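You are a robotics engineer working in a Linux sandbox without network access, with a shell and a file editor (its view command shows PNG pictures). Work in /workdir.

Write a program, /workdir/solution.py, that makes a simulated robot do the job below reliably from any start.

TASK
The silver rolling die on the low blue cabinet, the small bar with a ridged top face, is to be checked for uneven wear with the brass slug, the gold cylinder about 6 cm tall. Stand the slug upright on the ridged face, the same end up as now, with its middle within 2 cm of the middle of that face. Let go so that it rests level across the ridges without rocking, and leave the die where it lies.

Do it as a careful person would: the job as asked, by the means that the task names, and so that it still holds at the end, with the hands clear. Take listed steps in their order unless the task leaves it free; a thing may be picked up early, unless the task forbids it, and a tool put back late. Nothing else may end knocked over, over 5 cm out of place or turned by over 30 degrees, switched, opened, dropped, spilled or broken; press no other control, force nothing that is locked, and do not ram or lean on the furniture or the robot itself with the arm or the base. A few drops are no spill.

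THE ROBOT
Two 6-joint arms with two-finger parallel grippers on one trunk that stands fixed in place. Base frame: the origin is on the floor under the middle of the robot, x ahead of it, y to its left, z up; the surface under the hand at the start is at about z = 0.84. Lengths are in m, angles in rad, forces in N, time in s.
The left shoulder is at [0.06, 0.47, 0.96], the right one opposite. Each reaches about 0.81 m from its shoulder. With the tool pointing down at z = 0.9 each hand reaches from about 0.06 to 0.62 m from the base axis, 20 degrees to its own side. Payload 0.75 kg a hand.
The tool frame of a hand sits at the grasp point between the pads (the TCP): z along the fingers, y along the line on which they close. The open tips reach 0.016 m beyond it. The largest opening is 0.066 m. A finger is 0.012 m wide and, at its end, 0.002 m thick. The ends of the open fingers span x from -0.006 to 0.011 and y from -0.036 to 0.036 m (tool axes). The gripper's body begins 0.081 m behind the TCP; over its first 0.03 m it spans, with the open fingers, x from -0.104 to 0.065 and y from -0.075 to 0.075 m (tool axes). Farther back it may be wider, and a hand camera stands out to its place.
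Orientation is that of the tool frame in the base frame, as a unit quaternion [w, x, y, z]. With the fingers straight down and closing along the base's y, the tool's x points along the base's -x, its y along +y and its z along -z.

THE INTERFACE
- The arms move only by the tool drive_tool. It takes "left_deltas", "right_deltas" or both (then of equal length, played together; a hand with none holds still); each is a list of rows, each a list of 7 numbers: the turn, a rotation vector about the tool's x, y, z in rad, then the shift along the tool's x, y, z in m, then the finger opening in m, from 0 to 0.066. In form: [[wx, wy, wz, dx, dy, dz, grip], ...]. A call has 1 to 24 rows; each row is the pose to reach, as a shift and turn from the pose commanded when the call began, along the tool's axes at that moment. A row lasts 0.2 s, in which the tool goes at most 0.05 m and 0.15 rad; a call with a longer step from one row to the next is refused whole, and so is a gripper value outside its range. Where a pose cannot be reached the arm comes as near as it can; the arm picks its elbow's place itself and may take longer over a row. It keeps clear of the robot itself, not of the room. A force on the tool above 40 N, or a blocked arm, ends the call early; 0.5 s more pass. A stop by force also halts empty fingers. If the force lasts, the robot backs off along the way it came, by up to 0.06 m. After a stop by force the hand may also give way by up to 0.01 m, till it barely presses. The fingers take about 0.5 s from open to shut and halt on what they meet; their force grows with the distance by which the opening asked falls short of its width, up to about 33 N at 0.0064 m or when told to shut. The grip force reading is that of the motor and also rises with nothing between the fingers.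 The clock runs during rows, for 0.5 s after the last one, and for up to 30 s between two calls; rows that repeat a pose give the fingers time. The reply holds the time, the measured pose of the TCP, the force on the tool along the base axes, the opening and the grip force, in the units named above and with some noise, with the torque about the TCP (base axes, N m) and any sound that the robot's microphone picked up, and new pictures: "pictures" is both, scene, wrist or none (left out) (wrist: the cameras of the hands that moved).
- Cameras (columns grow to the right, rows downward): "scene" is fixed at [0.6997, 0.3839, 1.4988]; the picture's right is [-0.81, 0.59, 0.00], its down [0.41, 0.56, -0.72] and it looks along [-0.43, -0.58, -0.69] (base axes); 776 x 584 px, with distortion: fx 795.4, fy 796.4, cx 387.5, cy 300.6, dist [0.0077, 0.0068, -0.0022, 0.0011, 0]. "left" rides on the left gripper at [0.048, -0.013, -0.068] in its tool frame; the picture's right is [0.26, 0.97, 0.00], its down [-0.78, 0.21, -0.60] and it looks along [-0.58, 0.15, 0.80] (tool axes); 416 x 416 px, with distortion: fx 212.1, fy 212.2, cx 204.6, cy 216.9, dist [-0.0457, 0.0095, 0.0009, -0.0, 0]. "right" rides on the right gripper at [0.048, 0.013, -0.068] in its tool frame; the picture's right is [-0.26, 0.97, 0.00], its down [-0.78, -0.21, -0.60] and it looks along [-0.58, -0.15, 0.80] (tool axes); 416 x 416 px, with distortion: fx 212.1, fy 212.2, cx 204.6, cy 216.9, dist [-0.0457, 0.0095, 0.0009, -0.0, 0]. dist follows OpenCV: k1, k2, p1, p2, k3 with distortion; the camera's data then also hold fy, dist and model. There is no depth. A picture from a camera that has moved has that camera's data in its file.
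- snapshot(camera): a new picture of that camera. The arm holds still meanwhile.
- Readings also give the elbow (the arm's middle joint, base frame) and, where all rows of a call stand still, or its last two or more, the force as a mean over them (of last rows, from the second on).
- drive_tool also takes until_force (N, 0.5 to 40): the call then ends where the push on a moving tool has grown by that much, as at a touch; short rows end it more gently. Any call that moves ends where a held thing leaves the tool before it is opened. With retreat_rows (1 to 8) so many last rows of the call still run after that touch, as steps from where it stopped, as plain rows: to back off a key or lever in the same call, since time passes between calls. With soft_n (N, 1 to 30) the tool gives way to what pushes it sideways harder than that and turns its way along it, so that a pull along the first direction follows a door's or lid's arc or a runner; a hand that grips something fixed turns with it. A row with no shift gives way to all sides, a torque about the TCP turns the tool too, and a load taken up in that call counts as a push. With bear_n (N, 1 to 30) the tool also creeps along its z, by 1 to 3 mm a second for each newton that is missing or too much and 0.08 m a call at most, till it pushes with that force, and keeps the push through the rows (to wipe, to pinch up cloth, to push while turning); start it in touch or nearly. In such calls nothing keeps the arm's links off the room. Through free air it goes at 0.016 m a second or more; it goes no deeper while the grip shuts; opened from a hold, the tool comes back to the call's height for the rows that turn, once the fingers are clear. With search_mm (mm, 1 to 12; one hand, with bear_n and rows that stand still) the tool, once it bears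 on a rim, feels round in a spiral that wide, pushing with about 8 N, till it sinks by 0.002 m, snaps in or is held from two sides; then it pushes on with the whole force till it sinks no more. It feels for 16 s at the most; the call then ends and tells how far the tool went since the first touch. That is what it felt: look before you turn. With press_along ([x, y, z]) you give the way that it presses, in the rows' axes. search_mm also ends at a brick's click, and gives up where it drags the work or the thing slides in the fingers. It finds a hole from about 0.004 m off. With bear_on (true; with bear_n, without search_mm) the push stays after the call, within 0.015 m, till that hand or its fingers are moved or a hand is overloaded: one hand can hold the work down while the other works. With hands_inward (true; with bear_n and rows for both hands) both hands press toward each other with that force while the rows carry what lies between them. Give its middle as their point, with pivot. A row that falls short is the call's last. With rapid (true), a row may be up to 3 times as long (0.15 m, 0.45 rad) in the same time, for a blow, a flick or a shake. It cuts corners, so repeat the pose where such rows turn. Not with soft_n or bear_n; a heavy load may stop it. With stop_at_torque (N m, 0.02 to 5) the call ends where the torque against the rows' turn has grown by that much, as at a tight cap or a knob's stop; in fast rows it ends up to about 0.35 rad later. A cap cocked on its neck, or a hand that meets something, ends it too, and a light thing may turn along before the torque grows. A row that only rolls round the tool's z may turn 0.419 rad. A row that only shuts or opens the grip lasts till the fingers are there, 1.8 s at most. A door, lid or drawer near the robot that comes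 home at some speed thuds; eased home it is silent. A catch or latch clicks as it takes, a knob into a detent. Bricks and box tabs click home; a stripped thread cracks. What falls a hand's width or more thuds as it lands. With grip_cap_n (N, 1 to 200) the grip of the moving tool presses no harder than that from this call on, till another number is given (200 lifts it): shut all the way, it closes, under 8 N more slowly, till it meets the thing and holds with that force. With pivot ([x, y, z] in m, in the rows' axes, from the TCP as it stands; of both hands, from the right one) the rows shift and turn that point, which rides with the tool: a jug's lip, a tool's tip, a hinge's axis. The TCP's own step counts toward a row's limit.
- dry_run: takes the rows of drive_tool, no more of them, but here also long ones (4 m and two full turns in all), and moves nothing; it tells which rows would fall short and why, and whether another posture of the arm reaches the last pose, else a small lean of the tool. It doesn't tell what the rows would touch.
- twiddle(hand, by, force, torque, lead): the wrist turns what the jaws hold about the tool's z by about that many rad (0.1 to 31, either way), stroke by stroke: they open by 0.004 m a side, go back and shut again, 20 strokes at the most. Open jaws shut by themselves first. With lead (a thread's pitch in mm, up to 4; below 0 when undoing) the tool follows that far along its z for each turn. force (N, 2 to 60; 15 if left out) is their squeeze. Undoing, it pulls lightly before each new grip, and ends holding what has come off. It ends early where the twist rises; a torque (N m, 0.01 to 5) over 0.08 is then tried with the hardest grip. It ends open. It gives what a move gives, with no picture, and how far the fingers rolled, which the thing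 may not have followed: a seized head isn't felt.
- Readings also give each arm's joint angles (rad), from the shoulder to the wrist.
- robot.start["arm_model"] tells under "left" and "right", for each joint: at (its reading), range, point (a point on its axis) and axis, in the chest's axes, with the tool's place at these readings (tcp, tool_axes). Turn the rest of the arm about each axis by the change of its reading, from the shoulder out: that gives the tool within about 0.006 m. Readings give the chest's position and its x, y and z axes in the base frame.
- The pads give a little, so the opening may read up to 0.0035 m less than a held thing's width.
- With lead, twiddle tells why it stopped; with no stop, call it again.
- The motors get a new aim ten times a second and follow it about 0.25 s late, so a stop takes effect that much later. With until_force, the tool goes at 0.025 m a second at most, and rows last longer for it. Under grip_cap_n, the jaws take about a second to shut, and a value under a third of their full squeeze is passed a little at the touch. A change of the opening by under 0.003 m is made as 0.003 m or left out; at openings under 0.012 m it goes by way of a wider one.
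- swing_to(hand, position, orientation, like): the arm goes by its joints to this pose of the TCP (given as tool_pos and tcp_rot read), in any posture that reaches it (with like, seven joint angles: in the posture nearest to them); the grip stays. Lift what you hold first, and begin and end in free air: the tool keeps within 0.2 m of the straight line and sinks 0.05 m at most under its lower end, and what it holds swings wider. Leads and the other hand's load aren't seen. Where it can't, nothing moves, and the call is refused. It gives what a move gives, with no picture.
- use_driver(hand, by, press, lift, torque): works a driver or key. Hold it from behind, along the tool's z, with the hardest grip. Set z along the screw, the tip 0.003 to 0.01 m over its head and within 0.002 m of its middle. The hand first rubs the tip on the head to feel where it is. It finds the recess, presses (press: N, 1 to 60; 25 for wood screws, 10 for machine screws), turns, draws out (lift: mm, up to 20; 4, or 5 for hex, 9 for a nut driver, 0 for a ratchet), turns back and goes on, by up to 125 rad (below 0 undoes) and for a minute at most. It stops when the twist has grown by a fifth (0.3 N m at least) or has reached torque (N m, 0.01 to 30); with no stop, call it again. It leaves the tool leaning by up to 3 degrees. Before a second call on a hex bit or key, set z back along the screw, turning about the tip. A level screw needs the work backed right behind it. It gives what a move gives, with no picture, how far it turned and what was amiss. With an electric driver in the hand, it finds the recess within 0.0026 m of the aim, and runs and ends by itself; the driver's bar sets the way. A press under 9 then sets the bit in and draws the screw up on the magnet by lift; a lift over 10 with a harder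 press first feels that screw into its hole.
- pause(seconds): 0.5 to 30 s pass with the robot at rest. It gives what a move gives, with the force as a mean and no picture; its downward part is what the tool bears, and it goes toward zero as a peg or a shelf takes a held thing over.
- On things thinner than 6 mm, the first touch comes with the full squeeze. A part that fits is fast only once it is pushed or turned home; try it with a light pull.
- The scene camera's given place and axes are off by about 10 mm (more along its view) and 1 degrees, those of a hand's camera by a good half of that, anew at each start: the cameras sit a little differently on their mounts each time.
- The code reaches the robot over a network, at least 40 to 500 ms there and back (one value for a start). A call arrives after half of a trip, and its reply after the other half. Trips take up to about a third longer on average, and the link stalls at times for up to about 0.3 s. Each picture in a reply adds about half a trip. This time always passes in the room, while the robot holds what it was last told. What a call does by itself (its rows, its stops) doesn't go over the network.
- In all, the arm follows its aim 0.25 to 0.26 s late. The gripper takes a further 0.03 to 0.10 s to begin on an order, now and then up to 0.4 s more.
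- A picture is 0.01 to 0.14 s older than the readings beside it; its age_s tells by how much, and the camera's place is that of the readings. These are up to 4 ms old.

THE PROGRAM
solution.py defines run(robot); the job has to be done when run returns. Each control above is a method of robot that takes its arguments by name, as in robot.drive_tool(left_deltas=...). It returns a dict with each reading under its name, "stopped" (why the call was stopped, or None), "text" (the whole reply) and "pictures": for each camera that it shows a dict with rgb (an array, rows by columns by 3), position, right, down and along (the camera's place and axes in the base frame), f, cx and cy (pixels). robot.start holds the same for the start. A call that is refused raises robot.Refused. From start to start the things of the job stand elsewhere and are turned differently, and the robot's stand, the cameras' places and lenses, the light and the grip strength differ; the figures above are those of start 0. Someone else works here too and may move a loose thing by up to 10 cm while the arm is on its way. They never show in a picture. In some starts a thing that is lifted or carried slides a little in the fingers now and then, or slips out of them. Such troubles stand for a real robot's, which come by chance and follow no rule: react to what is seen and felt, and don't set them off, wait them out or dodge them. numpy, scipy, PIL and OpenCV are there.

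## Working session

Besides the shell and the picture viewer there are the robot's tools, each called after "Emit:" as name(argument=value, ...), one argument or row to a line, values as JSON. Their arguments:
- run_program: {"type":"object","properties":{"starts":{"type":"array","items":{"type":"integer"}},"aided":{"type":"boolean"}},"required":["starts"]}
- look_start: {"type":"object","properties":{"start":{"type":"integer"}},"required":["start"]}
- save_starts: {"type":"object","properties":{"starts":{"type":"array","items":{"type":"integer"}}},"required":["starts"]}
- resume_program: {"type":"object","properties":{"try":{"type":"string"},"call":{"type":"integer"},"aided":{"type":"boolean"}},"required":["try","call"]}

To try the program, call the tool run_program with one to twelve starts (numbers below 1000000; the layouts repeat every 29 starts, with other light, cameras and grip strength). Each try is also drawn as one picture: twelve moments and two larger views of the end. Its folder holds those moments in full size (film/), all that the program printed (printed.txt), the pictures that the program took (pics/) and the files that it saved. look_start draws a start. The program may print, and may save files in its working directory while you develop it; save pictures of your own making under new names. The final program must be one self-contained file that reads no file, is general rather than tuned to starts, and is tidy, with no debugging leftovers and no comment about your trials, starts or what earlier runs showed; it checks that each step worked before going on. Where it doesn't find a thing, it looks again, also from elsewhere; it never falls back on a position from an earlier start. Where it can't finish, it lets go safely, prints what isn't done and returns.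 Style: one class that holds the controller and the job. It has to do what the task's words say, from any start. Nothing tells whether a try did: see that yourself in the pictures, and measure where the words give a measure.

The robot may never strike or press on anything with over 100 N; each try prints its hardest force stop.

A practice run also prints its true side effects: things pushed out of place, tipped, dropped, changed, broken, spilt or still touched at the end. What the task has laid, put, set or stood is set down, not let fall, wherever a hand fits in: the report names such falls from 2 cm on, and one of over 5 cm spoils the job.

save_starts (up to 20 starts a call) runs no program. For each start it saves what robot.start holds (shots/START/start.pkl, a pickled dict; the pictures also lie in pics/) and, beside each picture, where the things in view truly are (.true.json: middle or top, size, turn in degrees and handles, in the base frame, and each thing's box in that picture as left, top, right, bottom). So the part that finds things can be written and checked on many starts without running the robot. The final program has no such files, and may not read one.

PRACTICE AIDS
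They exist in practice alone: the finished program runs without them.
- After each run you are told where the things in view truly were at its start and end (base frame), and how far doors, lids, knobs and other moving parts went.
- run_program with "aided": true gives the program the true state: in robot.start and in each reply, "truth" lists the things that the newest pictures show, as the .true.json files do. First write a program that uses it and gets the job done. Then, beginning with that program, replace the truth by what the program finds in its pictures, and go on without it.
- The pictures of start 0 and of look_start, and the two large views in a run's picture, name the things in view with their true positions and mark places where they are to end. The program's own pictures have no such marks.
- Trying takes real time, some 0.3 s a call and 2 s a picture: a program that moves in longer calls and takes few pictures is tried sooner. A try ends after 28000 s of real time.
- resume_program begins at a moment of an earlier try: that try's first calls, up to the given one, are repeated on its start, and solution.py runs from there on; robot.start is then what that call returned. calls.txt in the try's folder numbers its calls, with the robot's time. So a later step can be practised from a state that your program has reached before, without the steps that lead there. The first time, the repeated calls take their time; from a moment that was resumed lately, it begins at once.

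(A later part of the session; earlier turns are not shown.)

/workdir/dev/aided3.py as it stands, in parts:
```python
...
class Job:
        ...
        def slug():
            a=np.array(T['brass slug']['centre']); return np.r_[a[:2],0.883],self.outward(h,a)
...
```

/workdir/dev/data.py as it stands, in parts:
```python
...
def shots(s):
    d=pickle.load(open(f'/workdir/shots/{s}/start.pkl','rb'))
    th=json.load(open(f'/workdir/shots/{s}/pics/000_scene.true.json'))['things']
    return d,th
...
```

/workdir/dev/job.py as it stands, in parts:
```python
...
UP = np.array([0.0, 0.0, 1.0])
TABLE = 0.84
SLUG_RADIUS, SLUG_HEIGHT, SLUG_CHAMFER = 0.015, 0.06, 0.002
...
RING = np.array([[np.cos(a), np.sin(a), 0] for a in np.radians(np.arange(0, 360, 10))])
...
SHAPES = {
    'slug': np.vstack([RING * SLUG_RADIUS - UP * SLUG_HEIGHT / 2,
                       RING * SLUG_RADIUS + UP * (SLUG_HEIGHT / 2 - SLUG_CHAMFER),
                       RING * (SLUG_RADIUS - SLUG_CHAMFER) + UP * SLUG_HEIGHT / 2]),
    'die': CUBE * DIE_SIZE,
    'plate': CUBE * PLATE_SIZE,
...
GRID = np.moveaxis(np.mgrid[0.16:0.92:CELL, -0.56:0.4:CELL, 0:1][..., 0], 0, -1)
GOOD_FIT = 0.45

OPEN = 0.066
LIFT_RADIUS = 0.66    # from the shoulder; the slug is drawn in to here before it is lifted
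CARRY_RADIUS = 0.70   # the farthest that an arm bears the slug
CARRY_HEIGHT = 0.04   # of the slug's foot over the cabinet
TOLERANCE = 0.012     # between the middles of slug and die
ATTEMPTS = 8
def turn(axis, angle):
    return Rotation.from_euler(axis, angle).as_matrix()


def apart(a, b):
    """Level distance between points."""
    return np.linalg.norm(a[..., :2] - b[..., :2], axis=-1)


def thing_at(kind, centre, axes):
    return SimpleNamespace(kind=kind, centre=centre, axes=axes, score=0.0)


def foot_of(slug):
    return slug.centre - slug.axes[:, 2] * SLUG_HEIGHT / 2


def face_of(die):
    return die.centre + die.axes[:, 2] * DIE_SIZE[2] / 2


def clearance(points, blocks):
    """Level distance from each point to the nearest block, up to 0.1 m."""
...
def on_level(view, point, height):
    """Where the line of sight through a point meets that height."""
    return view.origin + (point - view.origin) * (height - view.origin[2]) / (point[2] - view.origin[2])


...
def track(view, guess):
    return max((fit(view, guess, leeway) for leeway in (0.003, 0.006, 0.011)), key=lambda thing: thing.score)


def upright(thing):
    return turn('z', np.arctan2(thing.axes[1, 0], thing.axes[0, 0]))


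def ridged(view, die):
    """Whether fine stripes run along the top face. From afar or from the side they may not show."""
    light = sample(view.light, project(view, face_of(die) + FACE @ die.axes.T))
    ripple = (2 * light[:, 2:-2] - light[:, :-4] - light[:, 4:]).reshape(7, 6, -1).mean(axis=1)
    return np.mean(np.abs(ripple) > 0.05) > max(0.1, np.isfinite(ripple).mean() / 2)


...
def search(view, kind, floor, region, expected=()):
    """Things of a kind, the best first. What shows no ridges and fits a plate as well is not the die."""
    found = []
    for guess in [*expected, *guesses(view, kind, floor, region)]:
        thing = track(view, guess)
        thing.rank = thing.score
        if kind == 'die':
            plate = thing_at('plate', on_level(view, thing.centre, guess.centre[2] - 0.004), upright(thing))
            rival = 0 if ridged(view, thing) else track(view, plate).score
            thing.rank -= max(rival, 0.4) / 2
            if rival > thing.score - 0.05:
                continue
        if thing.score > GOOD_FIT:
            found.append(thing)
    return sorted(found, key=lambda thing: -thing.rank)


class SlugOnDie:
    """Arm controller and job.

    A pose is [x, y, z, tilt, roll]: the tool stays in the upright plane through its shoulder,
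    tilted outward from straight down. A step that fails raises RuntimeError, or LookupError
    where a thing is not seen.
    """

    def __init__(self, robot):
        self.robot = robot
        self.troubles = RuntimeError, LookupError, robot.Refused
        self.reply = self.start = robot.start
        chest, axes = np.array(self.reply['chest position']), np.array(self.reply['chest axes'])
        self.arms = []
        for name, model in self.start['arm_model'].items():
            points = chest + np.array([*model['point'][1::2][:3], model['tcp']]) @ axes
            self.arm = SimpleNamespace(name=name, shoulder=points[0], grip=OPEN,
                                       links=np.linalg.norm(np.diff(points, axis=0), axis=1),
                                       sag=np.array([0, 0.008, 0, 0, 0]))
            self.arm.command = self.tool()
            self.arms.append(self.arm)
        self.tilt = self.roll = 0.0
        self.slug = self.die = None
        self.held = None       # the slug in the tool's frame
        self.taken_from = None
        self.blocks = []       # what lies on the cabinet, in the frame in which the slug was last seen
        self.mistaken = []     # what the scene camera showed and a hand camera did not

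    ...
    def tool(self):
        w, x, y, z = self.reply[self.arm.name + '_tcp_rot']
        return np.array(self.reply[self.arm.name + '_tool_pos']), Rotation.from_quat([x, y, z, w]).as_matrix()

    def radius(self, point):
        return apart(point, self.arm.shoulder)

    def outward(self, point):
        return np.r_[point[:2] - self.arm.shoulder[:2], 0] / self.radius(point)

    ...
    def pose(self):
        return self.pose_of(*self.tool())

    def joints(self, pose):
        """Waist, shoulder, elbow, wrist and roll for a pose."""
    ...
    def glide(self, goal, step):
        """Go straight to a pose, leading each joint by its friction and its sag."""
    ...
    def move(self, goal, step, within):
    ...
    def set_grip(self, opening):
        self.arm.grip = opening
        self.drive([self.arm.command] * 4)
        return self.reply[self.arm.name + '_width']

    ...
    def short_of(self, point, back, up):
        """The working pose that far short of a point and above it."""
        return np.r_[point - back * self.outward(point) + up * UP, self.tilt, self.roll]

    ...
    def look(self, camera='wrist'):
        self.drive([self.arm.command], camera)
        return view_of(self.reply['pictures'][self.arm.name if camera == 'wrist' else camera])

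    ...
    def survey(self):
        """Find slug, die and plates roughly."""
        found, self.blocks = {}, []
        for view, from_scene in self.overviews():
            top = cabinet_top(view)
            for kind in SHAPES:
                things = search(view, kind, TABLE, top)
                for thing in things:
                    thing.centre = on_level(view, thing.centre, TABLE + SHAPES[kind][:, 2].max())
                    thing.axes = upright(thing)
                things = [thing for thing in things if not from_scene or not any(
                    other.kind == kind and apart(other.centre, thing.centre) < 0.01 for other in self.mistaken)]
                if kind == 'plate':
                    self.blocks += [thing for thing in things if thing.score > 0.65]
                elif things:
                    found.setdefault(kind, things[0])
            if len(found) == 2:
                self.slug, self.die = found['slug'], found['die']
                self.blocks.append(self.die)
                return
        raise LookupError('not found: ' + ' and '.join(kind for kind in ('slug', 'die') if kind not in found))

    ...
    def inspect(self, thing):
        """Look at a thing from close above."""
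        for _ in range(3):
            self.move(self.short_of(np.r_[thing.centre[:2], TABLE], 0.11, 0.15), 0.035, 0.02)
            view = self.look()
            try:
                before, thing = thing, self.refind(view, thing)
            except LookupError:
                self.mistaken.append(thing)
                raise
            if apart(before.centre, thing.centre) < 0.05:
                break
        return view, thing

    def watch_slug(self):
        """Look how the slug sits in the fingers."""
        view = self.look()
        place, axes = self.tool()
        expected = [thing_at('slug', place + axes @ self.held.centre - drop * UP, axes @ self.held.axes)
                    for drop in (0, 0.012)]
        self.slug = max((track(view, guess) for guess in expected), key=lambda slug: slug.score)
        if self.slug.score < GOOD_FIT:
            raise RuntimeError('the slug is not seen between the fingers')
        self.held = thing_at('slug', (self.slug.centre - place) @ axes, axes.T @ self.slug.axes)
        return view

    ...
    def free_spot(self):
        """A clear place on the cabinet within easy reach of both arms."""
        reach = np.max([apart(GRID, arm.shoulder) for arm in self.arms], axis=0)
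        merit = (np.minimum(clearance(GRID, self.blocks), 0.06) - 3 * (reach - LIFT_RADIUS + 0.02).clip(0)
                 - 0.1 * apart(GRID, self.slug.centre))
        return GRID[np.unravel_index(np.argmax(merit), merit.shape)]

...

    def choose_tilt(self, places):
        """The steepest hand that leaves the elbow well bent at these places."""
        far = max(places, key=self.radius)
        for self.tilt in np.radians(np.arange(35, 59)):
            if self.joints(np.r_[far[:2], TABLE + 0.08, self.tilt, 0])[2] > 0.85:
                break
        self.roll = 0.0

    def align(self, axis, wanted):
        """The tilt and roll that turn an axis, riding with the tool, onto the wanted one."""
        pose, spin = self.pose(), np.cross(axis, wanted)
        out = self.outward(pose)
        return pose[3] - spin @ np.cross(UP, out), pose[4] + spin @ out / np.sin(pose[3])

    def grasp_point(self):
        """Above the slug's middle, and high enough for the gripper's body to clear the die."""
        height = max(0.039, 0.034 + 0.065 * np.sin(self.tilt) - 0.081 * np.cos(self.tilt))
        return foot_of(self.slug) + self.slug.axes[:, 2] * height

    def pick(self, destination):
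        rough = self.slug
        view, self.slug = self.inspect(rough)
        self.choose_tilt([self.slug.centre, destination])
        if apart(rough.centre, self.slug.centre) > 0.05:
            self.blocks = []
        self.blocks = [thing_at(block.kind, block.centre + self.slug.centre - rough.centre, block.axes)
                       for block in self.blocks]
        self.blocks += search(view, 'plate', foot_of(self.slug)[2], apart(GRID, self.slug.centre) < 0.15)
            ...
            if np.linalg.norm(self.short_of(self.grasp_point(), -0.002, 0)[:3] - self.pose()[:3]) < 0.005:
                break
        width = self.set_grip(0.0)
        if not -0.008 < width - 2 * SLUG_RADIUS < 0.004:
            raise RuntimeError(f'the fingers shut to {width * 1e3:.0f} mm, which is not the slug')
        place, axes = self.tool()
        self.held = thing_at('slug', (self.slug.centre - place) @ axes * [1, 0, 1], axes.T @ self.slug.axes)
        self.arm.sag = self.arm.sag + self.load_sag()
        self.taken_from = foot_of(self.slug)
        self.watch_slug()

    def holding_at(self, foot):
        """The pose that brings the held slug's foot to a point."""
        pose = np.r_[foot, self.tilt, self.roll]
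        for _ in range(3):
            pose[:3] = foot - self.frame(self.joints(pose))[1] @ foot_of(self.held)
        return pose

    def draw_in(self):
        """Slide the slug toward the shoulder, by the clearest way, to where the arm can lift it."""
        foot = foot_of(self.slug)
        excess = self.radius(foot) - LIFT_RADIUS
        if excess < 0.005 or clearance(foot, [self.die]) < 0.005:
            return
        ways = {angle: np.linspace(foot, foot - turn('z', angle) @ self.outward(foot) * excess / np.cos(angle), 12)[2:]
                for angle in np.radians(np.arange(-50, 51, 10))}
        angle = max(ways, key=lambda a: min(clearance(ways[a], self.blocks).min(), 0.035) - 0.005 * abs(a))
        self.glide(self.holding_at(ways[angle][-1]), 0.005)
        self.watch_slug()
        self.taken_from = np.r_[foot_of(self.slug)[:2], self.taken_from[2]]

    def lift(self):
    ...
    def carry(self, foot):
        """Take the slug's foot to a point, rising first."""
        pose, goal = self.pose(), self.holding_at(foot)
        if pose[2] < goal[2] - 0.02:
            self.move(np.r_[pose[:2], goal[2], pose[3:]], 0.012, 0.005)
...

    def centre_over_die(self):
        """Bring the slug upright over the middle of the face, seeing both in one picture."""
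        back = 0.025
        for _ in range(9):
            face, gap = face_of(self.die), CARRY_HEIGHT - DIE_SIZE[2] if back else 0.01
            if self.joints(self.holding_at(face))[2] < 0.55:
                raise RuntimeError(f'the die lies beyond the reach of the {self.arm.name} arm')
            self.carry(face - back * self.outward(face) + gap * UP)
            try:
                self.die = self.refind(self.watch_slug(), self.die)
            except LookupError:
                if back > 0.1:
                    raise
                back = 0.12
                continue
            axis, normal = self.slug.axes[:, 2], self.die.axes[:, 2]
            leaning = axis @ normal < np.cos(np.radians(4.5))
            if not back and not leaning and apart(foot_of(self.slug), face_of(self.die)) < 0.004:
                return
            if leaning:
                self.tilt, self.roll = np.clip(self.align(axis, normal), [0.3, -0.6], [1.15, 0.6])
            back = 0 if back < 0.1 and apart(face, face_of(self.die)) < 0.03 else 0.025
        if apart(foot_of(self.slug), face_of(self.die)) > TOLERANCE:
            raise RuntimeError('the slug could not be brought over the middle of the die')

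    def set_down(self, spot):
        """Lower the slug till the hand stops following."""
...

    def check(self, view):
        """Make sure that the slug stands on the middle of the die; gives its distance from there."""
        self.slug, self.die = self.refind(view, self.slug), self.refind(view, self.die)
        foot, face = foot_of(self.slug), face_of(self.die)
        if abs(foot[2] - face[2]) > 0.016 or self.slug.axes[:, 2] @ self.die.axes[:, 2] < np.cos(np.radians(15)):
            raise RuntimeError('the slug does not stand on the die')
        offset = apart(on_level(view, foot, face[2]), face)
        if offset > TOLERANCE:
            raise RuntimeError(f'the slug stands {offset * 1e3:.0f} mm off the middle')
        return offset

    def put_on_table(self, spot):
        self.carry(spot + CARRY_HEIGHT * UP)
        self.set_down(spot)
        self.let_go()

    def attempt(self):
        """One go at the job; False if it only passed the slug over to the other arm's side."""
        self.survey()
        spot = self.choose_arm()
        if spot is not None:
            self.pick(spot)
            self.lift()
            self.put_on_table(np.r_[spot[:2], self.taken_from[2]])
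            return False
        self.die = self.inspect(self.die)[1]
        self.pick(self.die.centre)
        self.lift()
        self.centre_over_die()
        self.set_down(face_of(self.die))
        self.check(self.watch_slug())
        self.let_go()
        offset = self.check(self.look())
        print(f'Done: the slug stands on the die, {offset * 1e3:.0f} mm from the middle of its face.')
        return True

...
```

View /workdir/dev/s.png

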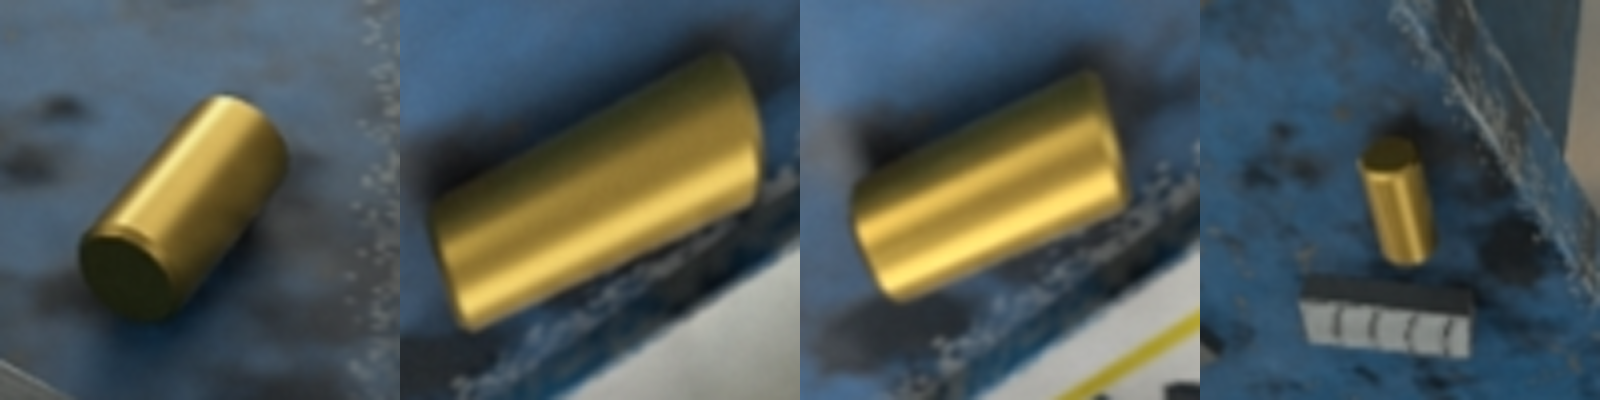

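```bash
cd /workdir; cp dev/job.py dev/job_v2.py; python - <<'E'
s=open('dev/job.py').read()
def rep(a,b):
    global s
    assert s.count(a)==1,(s.count(a),a); s=s.replace(a,b)
rep("""    'slug': np.vstack([RING * SLUG_RADIUS - UP * SLUG_HEIGHT / 2,
                       RING * SLUG_RADIUS + UP * (SLUG_HEIGHT / 2 - SLUG_CHAMFER),
                       RING * (SLUG_RADIUS - SLUG_CHAMFER) + UP * SLUG_HEIGHT / 2]),
""","""    'slug': np.vstack([RING * (SLUG_RADIUS - inset) + end * UP * (SLUG_HEIGHT / 2 - SLUG_CHAMFER + inset)
                       for end in (-1, 1) for inset in (0, SLUG_CHAMFER)]),
""")
a=s.index("        thing.rank = thing.score\n"); b=s.index("class SlugOnDie")
s=s[:a]+'''        rival = 0.0
        if kind == 'die' and ridged(view, thing):
            thing.score += 0.15
        elif kind == 'die':
            plate = thing_at('plate', on_level(view, thing.centre, guess.centre[2] - 0.004), upright(thing))
            rival = track(view, plate).score
        if thing.score > max(GOOD_FIT, rival + 0.05):
            found.append((thing.score - max(rival, 0.4) / 2, thing))
    return [thing for _, thing in sorted(found, key=lambda entry: -entry[0])]


'''+s[b:]
rep("""        self.taken_from = None
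""","""        self.taken_from = None
        self.middle = None     # of the cabinet's top
""")
rep("""                self.slug, self.die = found['slug'], found['die']
""","""                self.slug, self.die, self.middle = found['slug'], found['die'], GRID[top].mean(axis=0)
""")
rep("""                 - 0.1 * apart(GRID, self.slug.centre))""","""                 - 0.1 * apart(GRID, self.middle))""")
a=s.index("    def choose_tilt"); b=s.index("    def align")
s=s[:a]+'''    def least_tilt(self, point, bend):
        """The steepest hand that leaves the elbow bent this much over a point."""
        tilts = np.radians(np.arange(17, 59))
        return next((tilt for tilt in tilts if self.joints(np.r_[point[:2], TABLE + 0.08, tilt, 0])[2] > bend),
                    tilts[-1])

    def choose_tilt(self, places):
        self.tilt, self.roll = max(WORK_TILT, *(self.least_tilt(place, 0.85) for place in places)), 0.0

'''+s[b:]
rep("""OPEN = 0.066
""","""OPEN = 0.066
WORK_TILT = np.radians(35)
""")
rep('''    def grasp_point(self):''','''    def straighten(self, normal, spot):
        """Choose tilt and roll so that the held slug will stand square on a surface; False if it does."""
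        if self.slug.axes[:, 2] @ normal > np.cos(np.radians(4.5)):
            return False
        self.tilt, self.roll = np.clip(self.align(self.slug.axes[:, 2], normal),
                                       [self.least_tilt(spot, 0.62), -0.6], [1.15, 0.6])
        return True

    def grasp_point(self):''')
a=s.index("        for _ in range(3):\n            self.move(self.short_of(self.grasp_point(), -0.002, 0)"); b=s.index("        place, axes = self.tool()\n        self.held = thing_at('slug', (self.slug.centre - place) @ axes * [1, 0, 1]")
s=s[:a]+'''        self.grasp()
'''+s[b:]
rep('''    def pick(self, destination):''','''    def grasp(self):
        """Shut the fingers on the slug. They shut too far where it lies behind the pads: then take it less deep."""
        for back, least in ((-0.002, 0.025), (0.003, 0.024), (0.008, 0.021)):
            for _ in range(3):
                self.move(self.short_of(self.grasp_point(), back, 0), 0.008, 0.004)
                self.slug = track(self.look(), self.slug)
                if self.slug.score < GOOD_FIT:
                    raise LookupError('the slug is not between the fingers')
                if np.linalg.norm(self.short_of(self.grasp_point(), back, 0)[:3] - self.pose()[:3]) < 0.005:
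                    break
            width = self.set_grip(0.0)
            if least < width < 2 * SLUG_RADIUS + 0.004:
                return
            self.set_grip(OPEN)
        raise RuntimeError(f'the fingers shut to {width * 1e3:.0f} mm, which is not the slug')

    def pick(self, destination):''')
a=s.index("    def draw_in"); b=s.index("        self.glide(self.holding_at(ways[angle][-1]), 0.005)")
s=s[:a]+'''    def draw_in(self):
        """Slide the slug to where the arm can lift it, clear of other things and of the cabinet's raised edge."""
        def merit(way):
            toward_edge = (way[-1, 1] - foot[1]) * np.sign(foot[1] - self.middle[1])
            return min(clearance(way, self.blocks).min(), 0.035, 0.025 - toward_edge) - 0.1 * apart(way[-1], foot)

        foot = foot_of(self.slug)
        excess = self.radius(foot) - LIFT_RADIUS
        if excess < 0.005 or clearance(foot, [self.die]) < 0.005:
            return
        ways = [np.linspace(foot, foot - turn('z', angle) @ self.outward(foot) * excess / np.cos(angle), 12)[2:]
                for angle in np.radians(np.arange(-50, 51, 5))]
'''+s[b:]
rep("self.holding_at(ways[angle][-1])","self.holding_at(max(ways, key=merit)[-1])")
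a=s.index("            axis, normal = self.slug.axes[:, 2], self.die.axes[:, 2]\n"); b=s.index("            back = 0 if back < 0.1")
s=s[:a]+'''            leaning = self.straighten(self.die.axes[:, 2], face)
            if not back and not leaning and apart(foot_of(self.slug), face_of(self.die)) < 0.003 + 0.001 * count:
                return
'''+s[b:]
rep("        for _ in range(9):\n            face, gap","        for count in range(8):\n            face, gap")
rep("""    def check(self, view):""","""    def check(self, view, tolerance):""")
rep("        if offset > TOLERANCE:\n            raise RuntimeError(f'the slug stands","        if offset > tolerance:\n            raise RuntimeError(f'the slug stands")
rep("self.check(self.watch_slug())","self.check(self.watch_slug(), TOLERANCE + 0.005)")
rep("self.check(self.look())","self.check(self.look(), TOLERANCE)")
rep("TOLERANCE = 0.012 ","TOLERANCE = 0.013 ")
rep("""        self.carry(spot + CARRY_HEIGHT * UP)
        self.set_down(spot)
""","""        self.carry(spot + CARRY_HEIGHT * UP)
        self.watch_slug()
        self.straighten(UP, spot)
        self.set_down(spot)
""")
open('dev/job.py','w').write(s)
E
cat dev/job.py dev/logwrap.py > solution.py; python -c "import solution"; python - <<'E'
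import sys; sys.path.insert(0,'/workdir/dev')
from job import *; from data import *
d,th=shots(0); j=SlugOnDie(SimpleNamespace(start=d,Refused=KeyError)); print(j.arm.links)
for r in (0.6,0.62,0.64,0.66,0.68,0.7,0.72,0.74,0.76):
    p=j.arm.shoulder+[r,0,0]; print(r,np.degrees([j.least_tilt(p,.85),j.least_tilt(p,.62)]),j.joints(np.r_[p[:2],.885,np.radians(58),0])[2].round(2),j.joints(np.r_[p[:2],.885,np.radians(66),0])[2].round(2))
E
```

```text
[0.30586952 0.29998009 0.19981301]
0.6 [20. 17.] 1.56 1.62
0.62 [26. 19.] 1.46 1.53
0.64 [32. 24.] 1.36 1.43
0.66 [38. 30.] 1.25 1.33
0.68 [44. 36.] 1.13 1.21
0.7 [51. 42.] 1.0 1.09
0.72 [58. 49.] 0.85 0.96
0.74 [58. 57.] 0.68 0.8
0.76 [58. 58.] 0.44 0.61
```

```bash
cd /workdir; python - <<'E'
s=open('dev/job.py').read()
def rep(a,b):
    global s
    assert s.count(a)==1,(s.count(a),a); s=s.replace(a,b)
rep("""        self.taken_from = None
""","""        self.taken_from = None
        self.plumb = UP        # the standing slug's axis, as the arm's readings have it
""")
rep("""        self.taken_from = foot_of(self.slug)
""","""        self.taken_from, self.plumb = foot_of(self.slug), self.slug.axes[:, 2]
""")
rep("self.straighten(UP, spot)","self.straighten(self.plumb, spot)")
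open('dev/job.py','w').write(s)
E
cat dev/job.py dev/logwrap.py > solution.py; python -c "import solution"
```

```text
(no output)
```

Emit:
run_program(
  starts=[120,116,149,178,119,139],
  aided=true,
)

```text
start 120: the program ran to its end; ended at 93 s after 48 calls; force stops 0; side effects: none; picture: runs/014_start120/film.png
truly, at the start (base frame, m): brass slug middle [0.644, 0.06, 0.87], turned -7.0 degrees; rolling die middle [0.537, -0.034, 0.851], turned 60.0 degrees; steel plate middle [0.505, -0.225, 0.847], turned -86.0 degrees; M10 screw blank middle [0.335, -0.427, 0.868], turned -90.0 degrees; parts bin middle [0.41, -0.455, 0.877], turned -90.0 degrees; M10 screw blank middle [0.335, -0.483, 0.868], turned -90.0 degrees; M10 screw blank middle [0.41, -0.483, 0.868], turned -90.0 degrees
truly, at the end (base frame, m): brass slug middle [0.538, -0.03, 0.892], turned -39.0 degrees; rolling die middle [0.537, -0.034, 0.851], turned 60.0 degrees; steel plate middle [0.505, -0.225, 0.847], turned -86.0 degrees; steel plate middle [0.666, -0.223, 0.847], turned -84.0 degrees; M10 screw blank middle [0.335, -0.427, 0.868], turned -90.0 degrees; parts bin middle [0.41, -0.455, 0.877], turned -90.0 degrees
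truly, parts that move: roller cabinet dies drawer slides from 0 (shut) to 360 (open) mm: 0 at the start, 0 to 0 on the way, 0 at the end; roller cabinet keys drawer slides from 0 (shut) to 360 (open) mm: 0 at the start, 0 to 0 on the way, 0 at the end
Done: the slug stands on the die, 4 mm from the middle of its face.

start 116: the program ran to its end; ended at 55 s after 33 calls; force stops 0; side effects: none; picture: runs/014_start116/film.png
truly, at the start (base frame, m): brass slug middle [0.58, 0.033, 0.87], turned 121.0 degrees; rolling die middle [0.406, -0.091, 0.851], turned -80.0 degrees; steel plate middle [0.326, -0.175, 0.847], turned -86.0 degrees; steel plate middle [0.487, -0.173, 0.847], turned -84.0 degrees; M10 screw blank middle [0.385, -0.377, 0.868], turned -90.0 degrees; M10 screw blank middle [0.385, -0.433, 0.868], turned -90.0 degrees; parts bin middle [0.46, -0.405, 0.877], turned -90.0 degrees; M10 screw blank middle [0.46, -0.433, 0.868], turned -90.0 degrees; M10 screw blank middle [0.535, -0.433, 0.868], turned -90.0 degrees; roller cabinet dies drawer middle [0.468, -0.252, 0.69], slid to 0.0 (shut 0.0, open 0.36)
truly, at the end (base frame, m): brass slug middle [0.411, -0.095, 0.892], turned 106.0 degrees; rolling die middle [0.406, -0.091, 0.851], turned -80.0 degrees; steel plate middle [0.326, -0.175, 0.847], turned -86.0 degrees; M10 screw blank middle [0.385, -0.433, 0.868], turned -90.0 degrees; steel plate middle [0.487, -0.173, 0.847], turned -84.0 degrees; M10 screw blank middle [0.385, -0.377, 0.868], turned -90.0 degrees; M10 screw blank middle [0.46, -0.433, 0.868], turned -90.0 degrees; parts bin middle [0.46, -0.405, 0.877], turned -90.0 degrees; M10 screw blank middle [0.46, -0.377, 0.868], turned -90.0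 degrees; M10 screw blank middle [0.535, -0.433, 0.868], turned -90.0 degrees; M10 screw blank middle [0.535, -0.377, 0.868], turned -90.0 degrees; roller cabinet dies drawer middle [0.468, -0.252, 0.69], slid to 0.0 (shut 0.0, open 0.36)
truly, parts that move: roller cabinet dies drawer slides from 0 (shut) to 360 (open) mm: 0 at the start, 0 to 0 on the way, 0 at the end; roller cabinet keys drawer slides from 0 (shut) to 360 (open) mm: 0 at the start, 0 to 0 on the way, 0 at the end
Done: the slug stands on the die, 6 mm from the middle of its face.

start 149: the program ran to its end; ended at 44 s after 29 calls; force stops 0; side effects: none; picture: runs/014_start149/film.png
truly, at the start (base frame, m): brass slug middle [0.644, 0.06, 0.87], turned -7.0 degrees; rolling die middle [0.537, -0.034, 0.851], turned 60.0 degrees; steel plate middle [0.505, -0.225, 0.847], turned -86.0 degrees; M10 screw blank middle [0.335, -0.427, 0.868], turned -90.0 degrees; M10 screw blank middle [0.41, -0.427, 0.868], turned -90.0 degrees; parts bin middle [0.41, -0.455, 0.877], turned -90.0 degrees; M10 screw blank middle [0.485, -0.427, 0.868], turned -90.0 degrees; roller cabinet dies drawer middle [0.418, -0.303, 0.69], slid to 0.0 (shut 0.0, open 0.36); M10 screw blank middle [0.335, -0.483, 0.868], turned -90.0 degrees
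truly, at the end (base frame, m): brass slug middle [0.539, -0.033, 0.892], turned -16.0 degrees; rolling die middle [0.537, -0.034, 0.851], turned 60.0 degrees; M10 screw blank middle [0.335, -0.483, 0.868], turned -90.0 degrees; M10 screw blank middle [0.335, -0.427, 0.868], turned -90.0 degrees; parts bin middle [0.41, -0.455, 0.877], turned -90.0 degrees; M10 screw blank middle [0.41, -0.483, 0.868], turned -90.0 degrees; M10 screw blank middle [0.41, -0.427, 0.868], turned -90.0 degrees; M10 screw blank middle [0.485, -0.483, 0.868], turned -90.0 degrees; M10 screw blank middle [0.485, -0.427, 0.868], turned -90.0 degrees; steel plate middle [0.505, -0.225, 0.847], turned -86.0 degrees; steel plate middle [0.666, -0.223, 0.847], turned -84.0 degrees
truly, parts that move: roller cabinet dies drawer slides from 0 (shut) to 360 (open) mm: 0 at the start, 0 to 0 on the way, 0 at the end
Done: the slug stands on the die, 2 mm from the middle of its face.

start 178: the program ran to its end; ended at 49 s after 27 calls; force stops 0; side effects: none; picture: runs/014_start178/film.png
truly, at the start (base frame, m): brass slug middle [0.644, 0.06, 0.87], turned -7.0 degrees; rolling die middle [0.537, -0.034, 0.851], turned 60.0 degrees; steel plate middle [0.505, -0.225, 0.847], turned -86.0 degrees; M10 screw blank middle [0.41, -0.427, 0.868], turned -90.0 degrees; parts bin middle [0.41, -0.455, 0.877], turned -90.0 degrees; M10 screw blank middle [0.335, -0.483, 0.868], turned -90.0 degrees; steel plate middle [0.666, -0.223, 0.847], turned -84.0 degrees; M10 screw blank middle [0.41, -0.483, 0.868], turned -90.0 degrees; roller cabinet dies drawer middle [0.418, -0.303, 0.69], slid to 0.0 (shut 0.0, open 0.36); M10 screw blank middle [0.485, -0.483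, 0.868], turned -90.0 degrees
truly, at the end (base frame, m): brass slug middle [0.541, -0.034, 0.892], turned -19.0 degrees; rolling die middle [0.537, -0.034, 0.851], turned 60.0 degrees; M10 screw blank middle [0.335, -0.483, 0.868], turned -90.0 degrees; M10 screw blank middle [0.335, -0.427, 0.868], turned -90.0 degrees; parts bin middle [0.41, -0.455, 0.877], turned -90.0 degrees; M10 screw blank middle [0.41, -0.483, 0.868], turned -90.0 degrees; M10 screw blank middle [0.41, -0.427, 0.868], turned -90.0 degrees; M10 screw blank middle [0.485, -0.483, 0.868], turned -90.0 degrees; M10 screw blank middle [0.485, -0.427, 0.868], turned -90.0 degrees; steel plate middle [0.505, -0.225, 0.847], turned -86.0 degrees; steel plate middle [0.666, -0.223, 0.847], turned -84.0 degrees
truly, parts that move: roller cabinet dies drawer slides from 0 (shut) to 360 (open) mm: 0 at the start, 0 to 0 on the way, 0 at the end
Done: the slug stands on the die, 4 mm from the middle of its face.

start 119: the program ran to its end; ended at 88 s after 53 calls; force stops 0; side effects: none; picture: runs/014_start119/film.png
truly, at the start (base frame, m): brass slug middle [0.634, -0.057, 0.87], turned 7.0 degrees; rolling die middle [0.602, 0.056, 0.851], turned 42.0 degrees; M10 screw blank middle [0.385, -0.433, 0.868], turned -90.0 degrees; M10 screw blank middle [0.46, -0.433, 0.868], turned -90.0 degrees; parts bin middle [0.46, -0.405, 0.877], turned -90.0 degrees; M10 screw blank middle [0.385, -0.377, 0.868], turned -90.0 degrees; M10 screw blank middle [0.535, -0.433, 0.868], turned -90.0 degrees; M10 screw blank middle [0.46, -0.377, 0.868], turned -90.0 degrees; M10 screw blank middle [0.535, -0.377, 0.868], turned -90.0 degrees; steel plate middle [0.549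, -0.175, 0.847], turned -86.0 degrees
truly, at the end (base frame, m): brass slug middle [0.605, 0.053, 0.892], turned 37.0 degrees; rolling die middle [0.602, 0.056, 0.851], turned 42.0 degrees; M10 screw blank middle [0.385, -0.433, 0.868], turned -90.0 degrees; M10 screw blank middle [0.385, -0.377, 0.868], turned -90.0 degrees; M10 screw blank middle [0.46, -0.433, 0.868], turned -90.0 degrees; parts bin middle [0.46, -0.405, 0.877], turned -90.0 degrees; M10 screw blank middle [0.46, -0.377, 0.868], turned -90.0 degrees; M10 screw blank middle [0.535, -0.433, 0.868], turned -90.0 degrees; steel plate middle [0.549, -0.175, 0.847], turned -86.0 degrees; M10 screw blank middle [0.535, -0.377, 0.868], turned -90.0 degrees; steel plate middle [0.71, -0.173, 0.847], turned -84.0 degrees
truly, parts that move: roller cabinet dies drawer slides from 0 (shut) to 360 (open) mm: 0 at the start, 0 to 0 on the way, 0 at the end; roller cabinet keys drawer slides from 0 (shut) to 360 (open) mm: 0 at the start, 0 to 0 on the way, 0 at the end
Done: the slug stands on the die, 4 mm from the middle of its face.

start 139: the program ran to its end; ended at 43 s after 27 calls; force stops 0; side effects: none; picture: runs/014_start139/film.png
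truly, at the start (base frame, m): brass slug middle [0.569, -0.008, 0.87], turned -97.0 degrees; rolling die middle [0.492, -0.082, 0.851], turned 79.0 degrees; steel plate middle [0.413, -0.204, 0.847], turned -86.0 degrees; steel plate middle [0.574, -0.202, 0.847], turned -84.0 degrees; M10 screw blank middle [0.385, -0.477, 0.868], turned -90.0 degrees; parts bin middle [0.46, -0.505, 0.877], turned -90.0 degrees; M10 screw blank middle [0.385, -0.533, 0.868], turned -90.0 degrees; roller cabinet dies drawer middle [0.468, -0.352, 0.69], slid to 0.0 (shut 0.0, open 0.36); M10 screw blank middle [0.46, -0.533, 0.868], turned -90.0 degrees
truly, at the end (base frame, m): brass slug middle [0.496, -0.081, 0.892], turned -96.0 degrees; rolling die middle [0.492, -0.082, 0.851], turned 79.0 degrees; steel plate middle [0.413, -0.204, 0.847], turned -86.0 degrees; steel plate middle [0.574, -0.202, 0.847], turned -84.0 degrees; roller cabinet dies drawer middle [0.468, -0.352, 0.69], slid to 0.0 (shut 0.0, open 0.36); parts bin middle [0.46, -0.505, 0.877], turned -90.0 degrees; M10 screw blank middle [0.385, -0.533, 0.868], turned -90.0 degrees; M10 screw blank middle [0.46, -0.533, 0.868], turned -90.0 degrees
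truly, parts that move: roller cabinet dies drawer slides from 0 (shut) to 360 (open) mm: 0 at the start, 0 to 0 on the way, 0 at the end
Done: the slug stands on the die, 5 mm from the middle of its face.
```

```bash
cd /workdir; cat > dev/faults.py <<'E'

# ---- injected faults (development only) ----
_state = {}
def _dir(self):
    rng = np.random.default_rng(int(self.start['left_tool_pos'][0] * 1e4) + int(self.start['left_contact_force'][1] * 10) + 50)
    a = rng.uniform(0, 2 * np.pi); return np.array([np.cos(a), np.sin(a), 0])
def _fault(self):
    x = [t for t in self.start['truth'] if t['name'] == 'brass slug'][0]['centre'][0]
    return FAULTS.get(round(x * 1000), '')
def _hook(name, fn):
    f = getattr(SlugOnDie, name)
    def g(self, *a): return fn(self, lambda: f(self, *a), *a)
    setattr(SlugOnDie, name, g)
def _once(self, k):
    if k in _fault(self) and (id(self), k) not in _state:
        _state[id(self), k] = 1; print('FAULT', k, np.round(_dir(self), 1)); return True
def _survey(self, f):
    f()
    if _once(self, 'A'): self.slug.centre = self.slug.centre + 0.1 * _dir(self)
def _inspect(self, f, thing):
    v, t = f()
    if thing.kind == 'die' and _once(self, 'B'): t.centre = t.centre + 0.1 * _dir(self)
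    if thing.kind == 'slug' and _once(self, 'a'): t.centre = t.centre + 0.08 * _dir(self)
    return v, t
def _carry(self, f, foot):
    for k in 'CD':
        if _once(self, k):
            real = self.robot
            class P:
                def drive_tool(s, **kw):
                    self.robot = real
                    rows = kw[self.arm.name + '_deltas']; n = len(rows)
                    if k == 'C':
                        for r in rows[n // 3: n // 3 + 2]: r[6] = 0.034
                        return real.drive_tool(**kw)
                    r = real.drive_tool(grip_cap_n=CAP, **kw)
                    real.drive_tool(grip_cap_n=200, **{self.arm.name + '_deltas': [[0] * 7] * 2})
                    return r
            self.robot = P()
    f()
def _centre(self, f):
    f()
    if _once(self, 'E'): self.die.centre = self.die.centre + 0.025 * self.die.axes[:, 0]; _state['skip'] = 1
    if _once(self, 'F'): self.die.centre = self.die.centre + 0.03 * self.die.axes[:, 1]
def _check(self, f, *a):
    if not _state.pop('skip', 0): return f()
_hook('survey', _survey); _hook('inspect', _inspect); _hook('carry', _carry); _hook('centre_over_die', _centre); _hook('check', _check)
E
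cat > dev/build.sh <<'E'
#!/bin/bash
cd /workdir
if [ -n "$1" ]; then (cat dev/job.py dev/logwrap.py; echo "FAULTS = $1"; echo "CAP = ${2:-3}"; cat dev/faults.py) > solution.py; else cat dev/job.py dev/logwrap.py > solution.py; fi
python -c "import solution"
E
chmod +x dev/build.sh; dev/build.sh "{558:'A',555:'a',419:'B',494:'B',573:'C',516:'C',508:'D',536:'E',420:'F',566:'aB'}"
```

```text
(no output)
```

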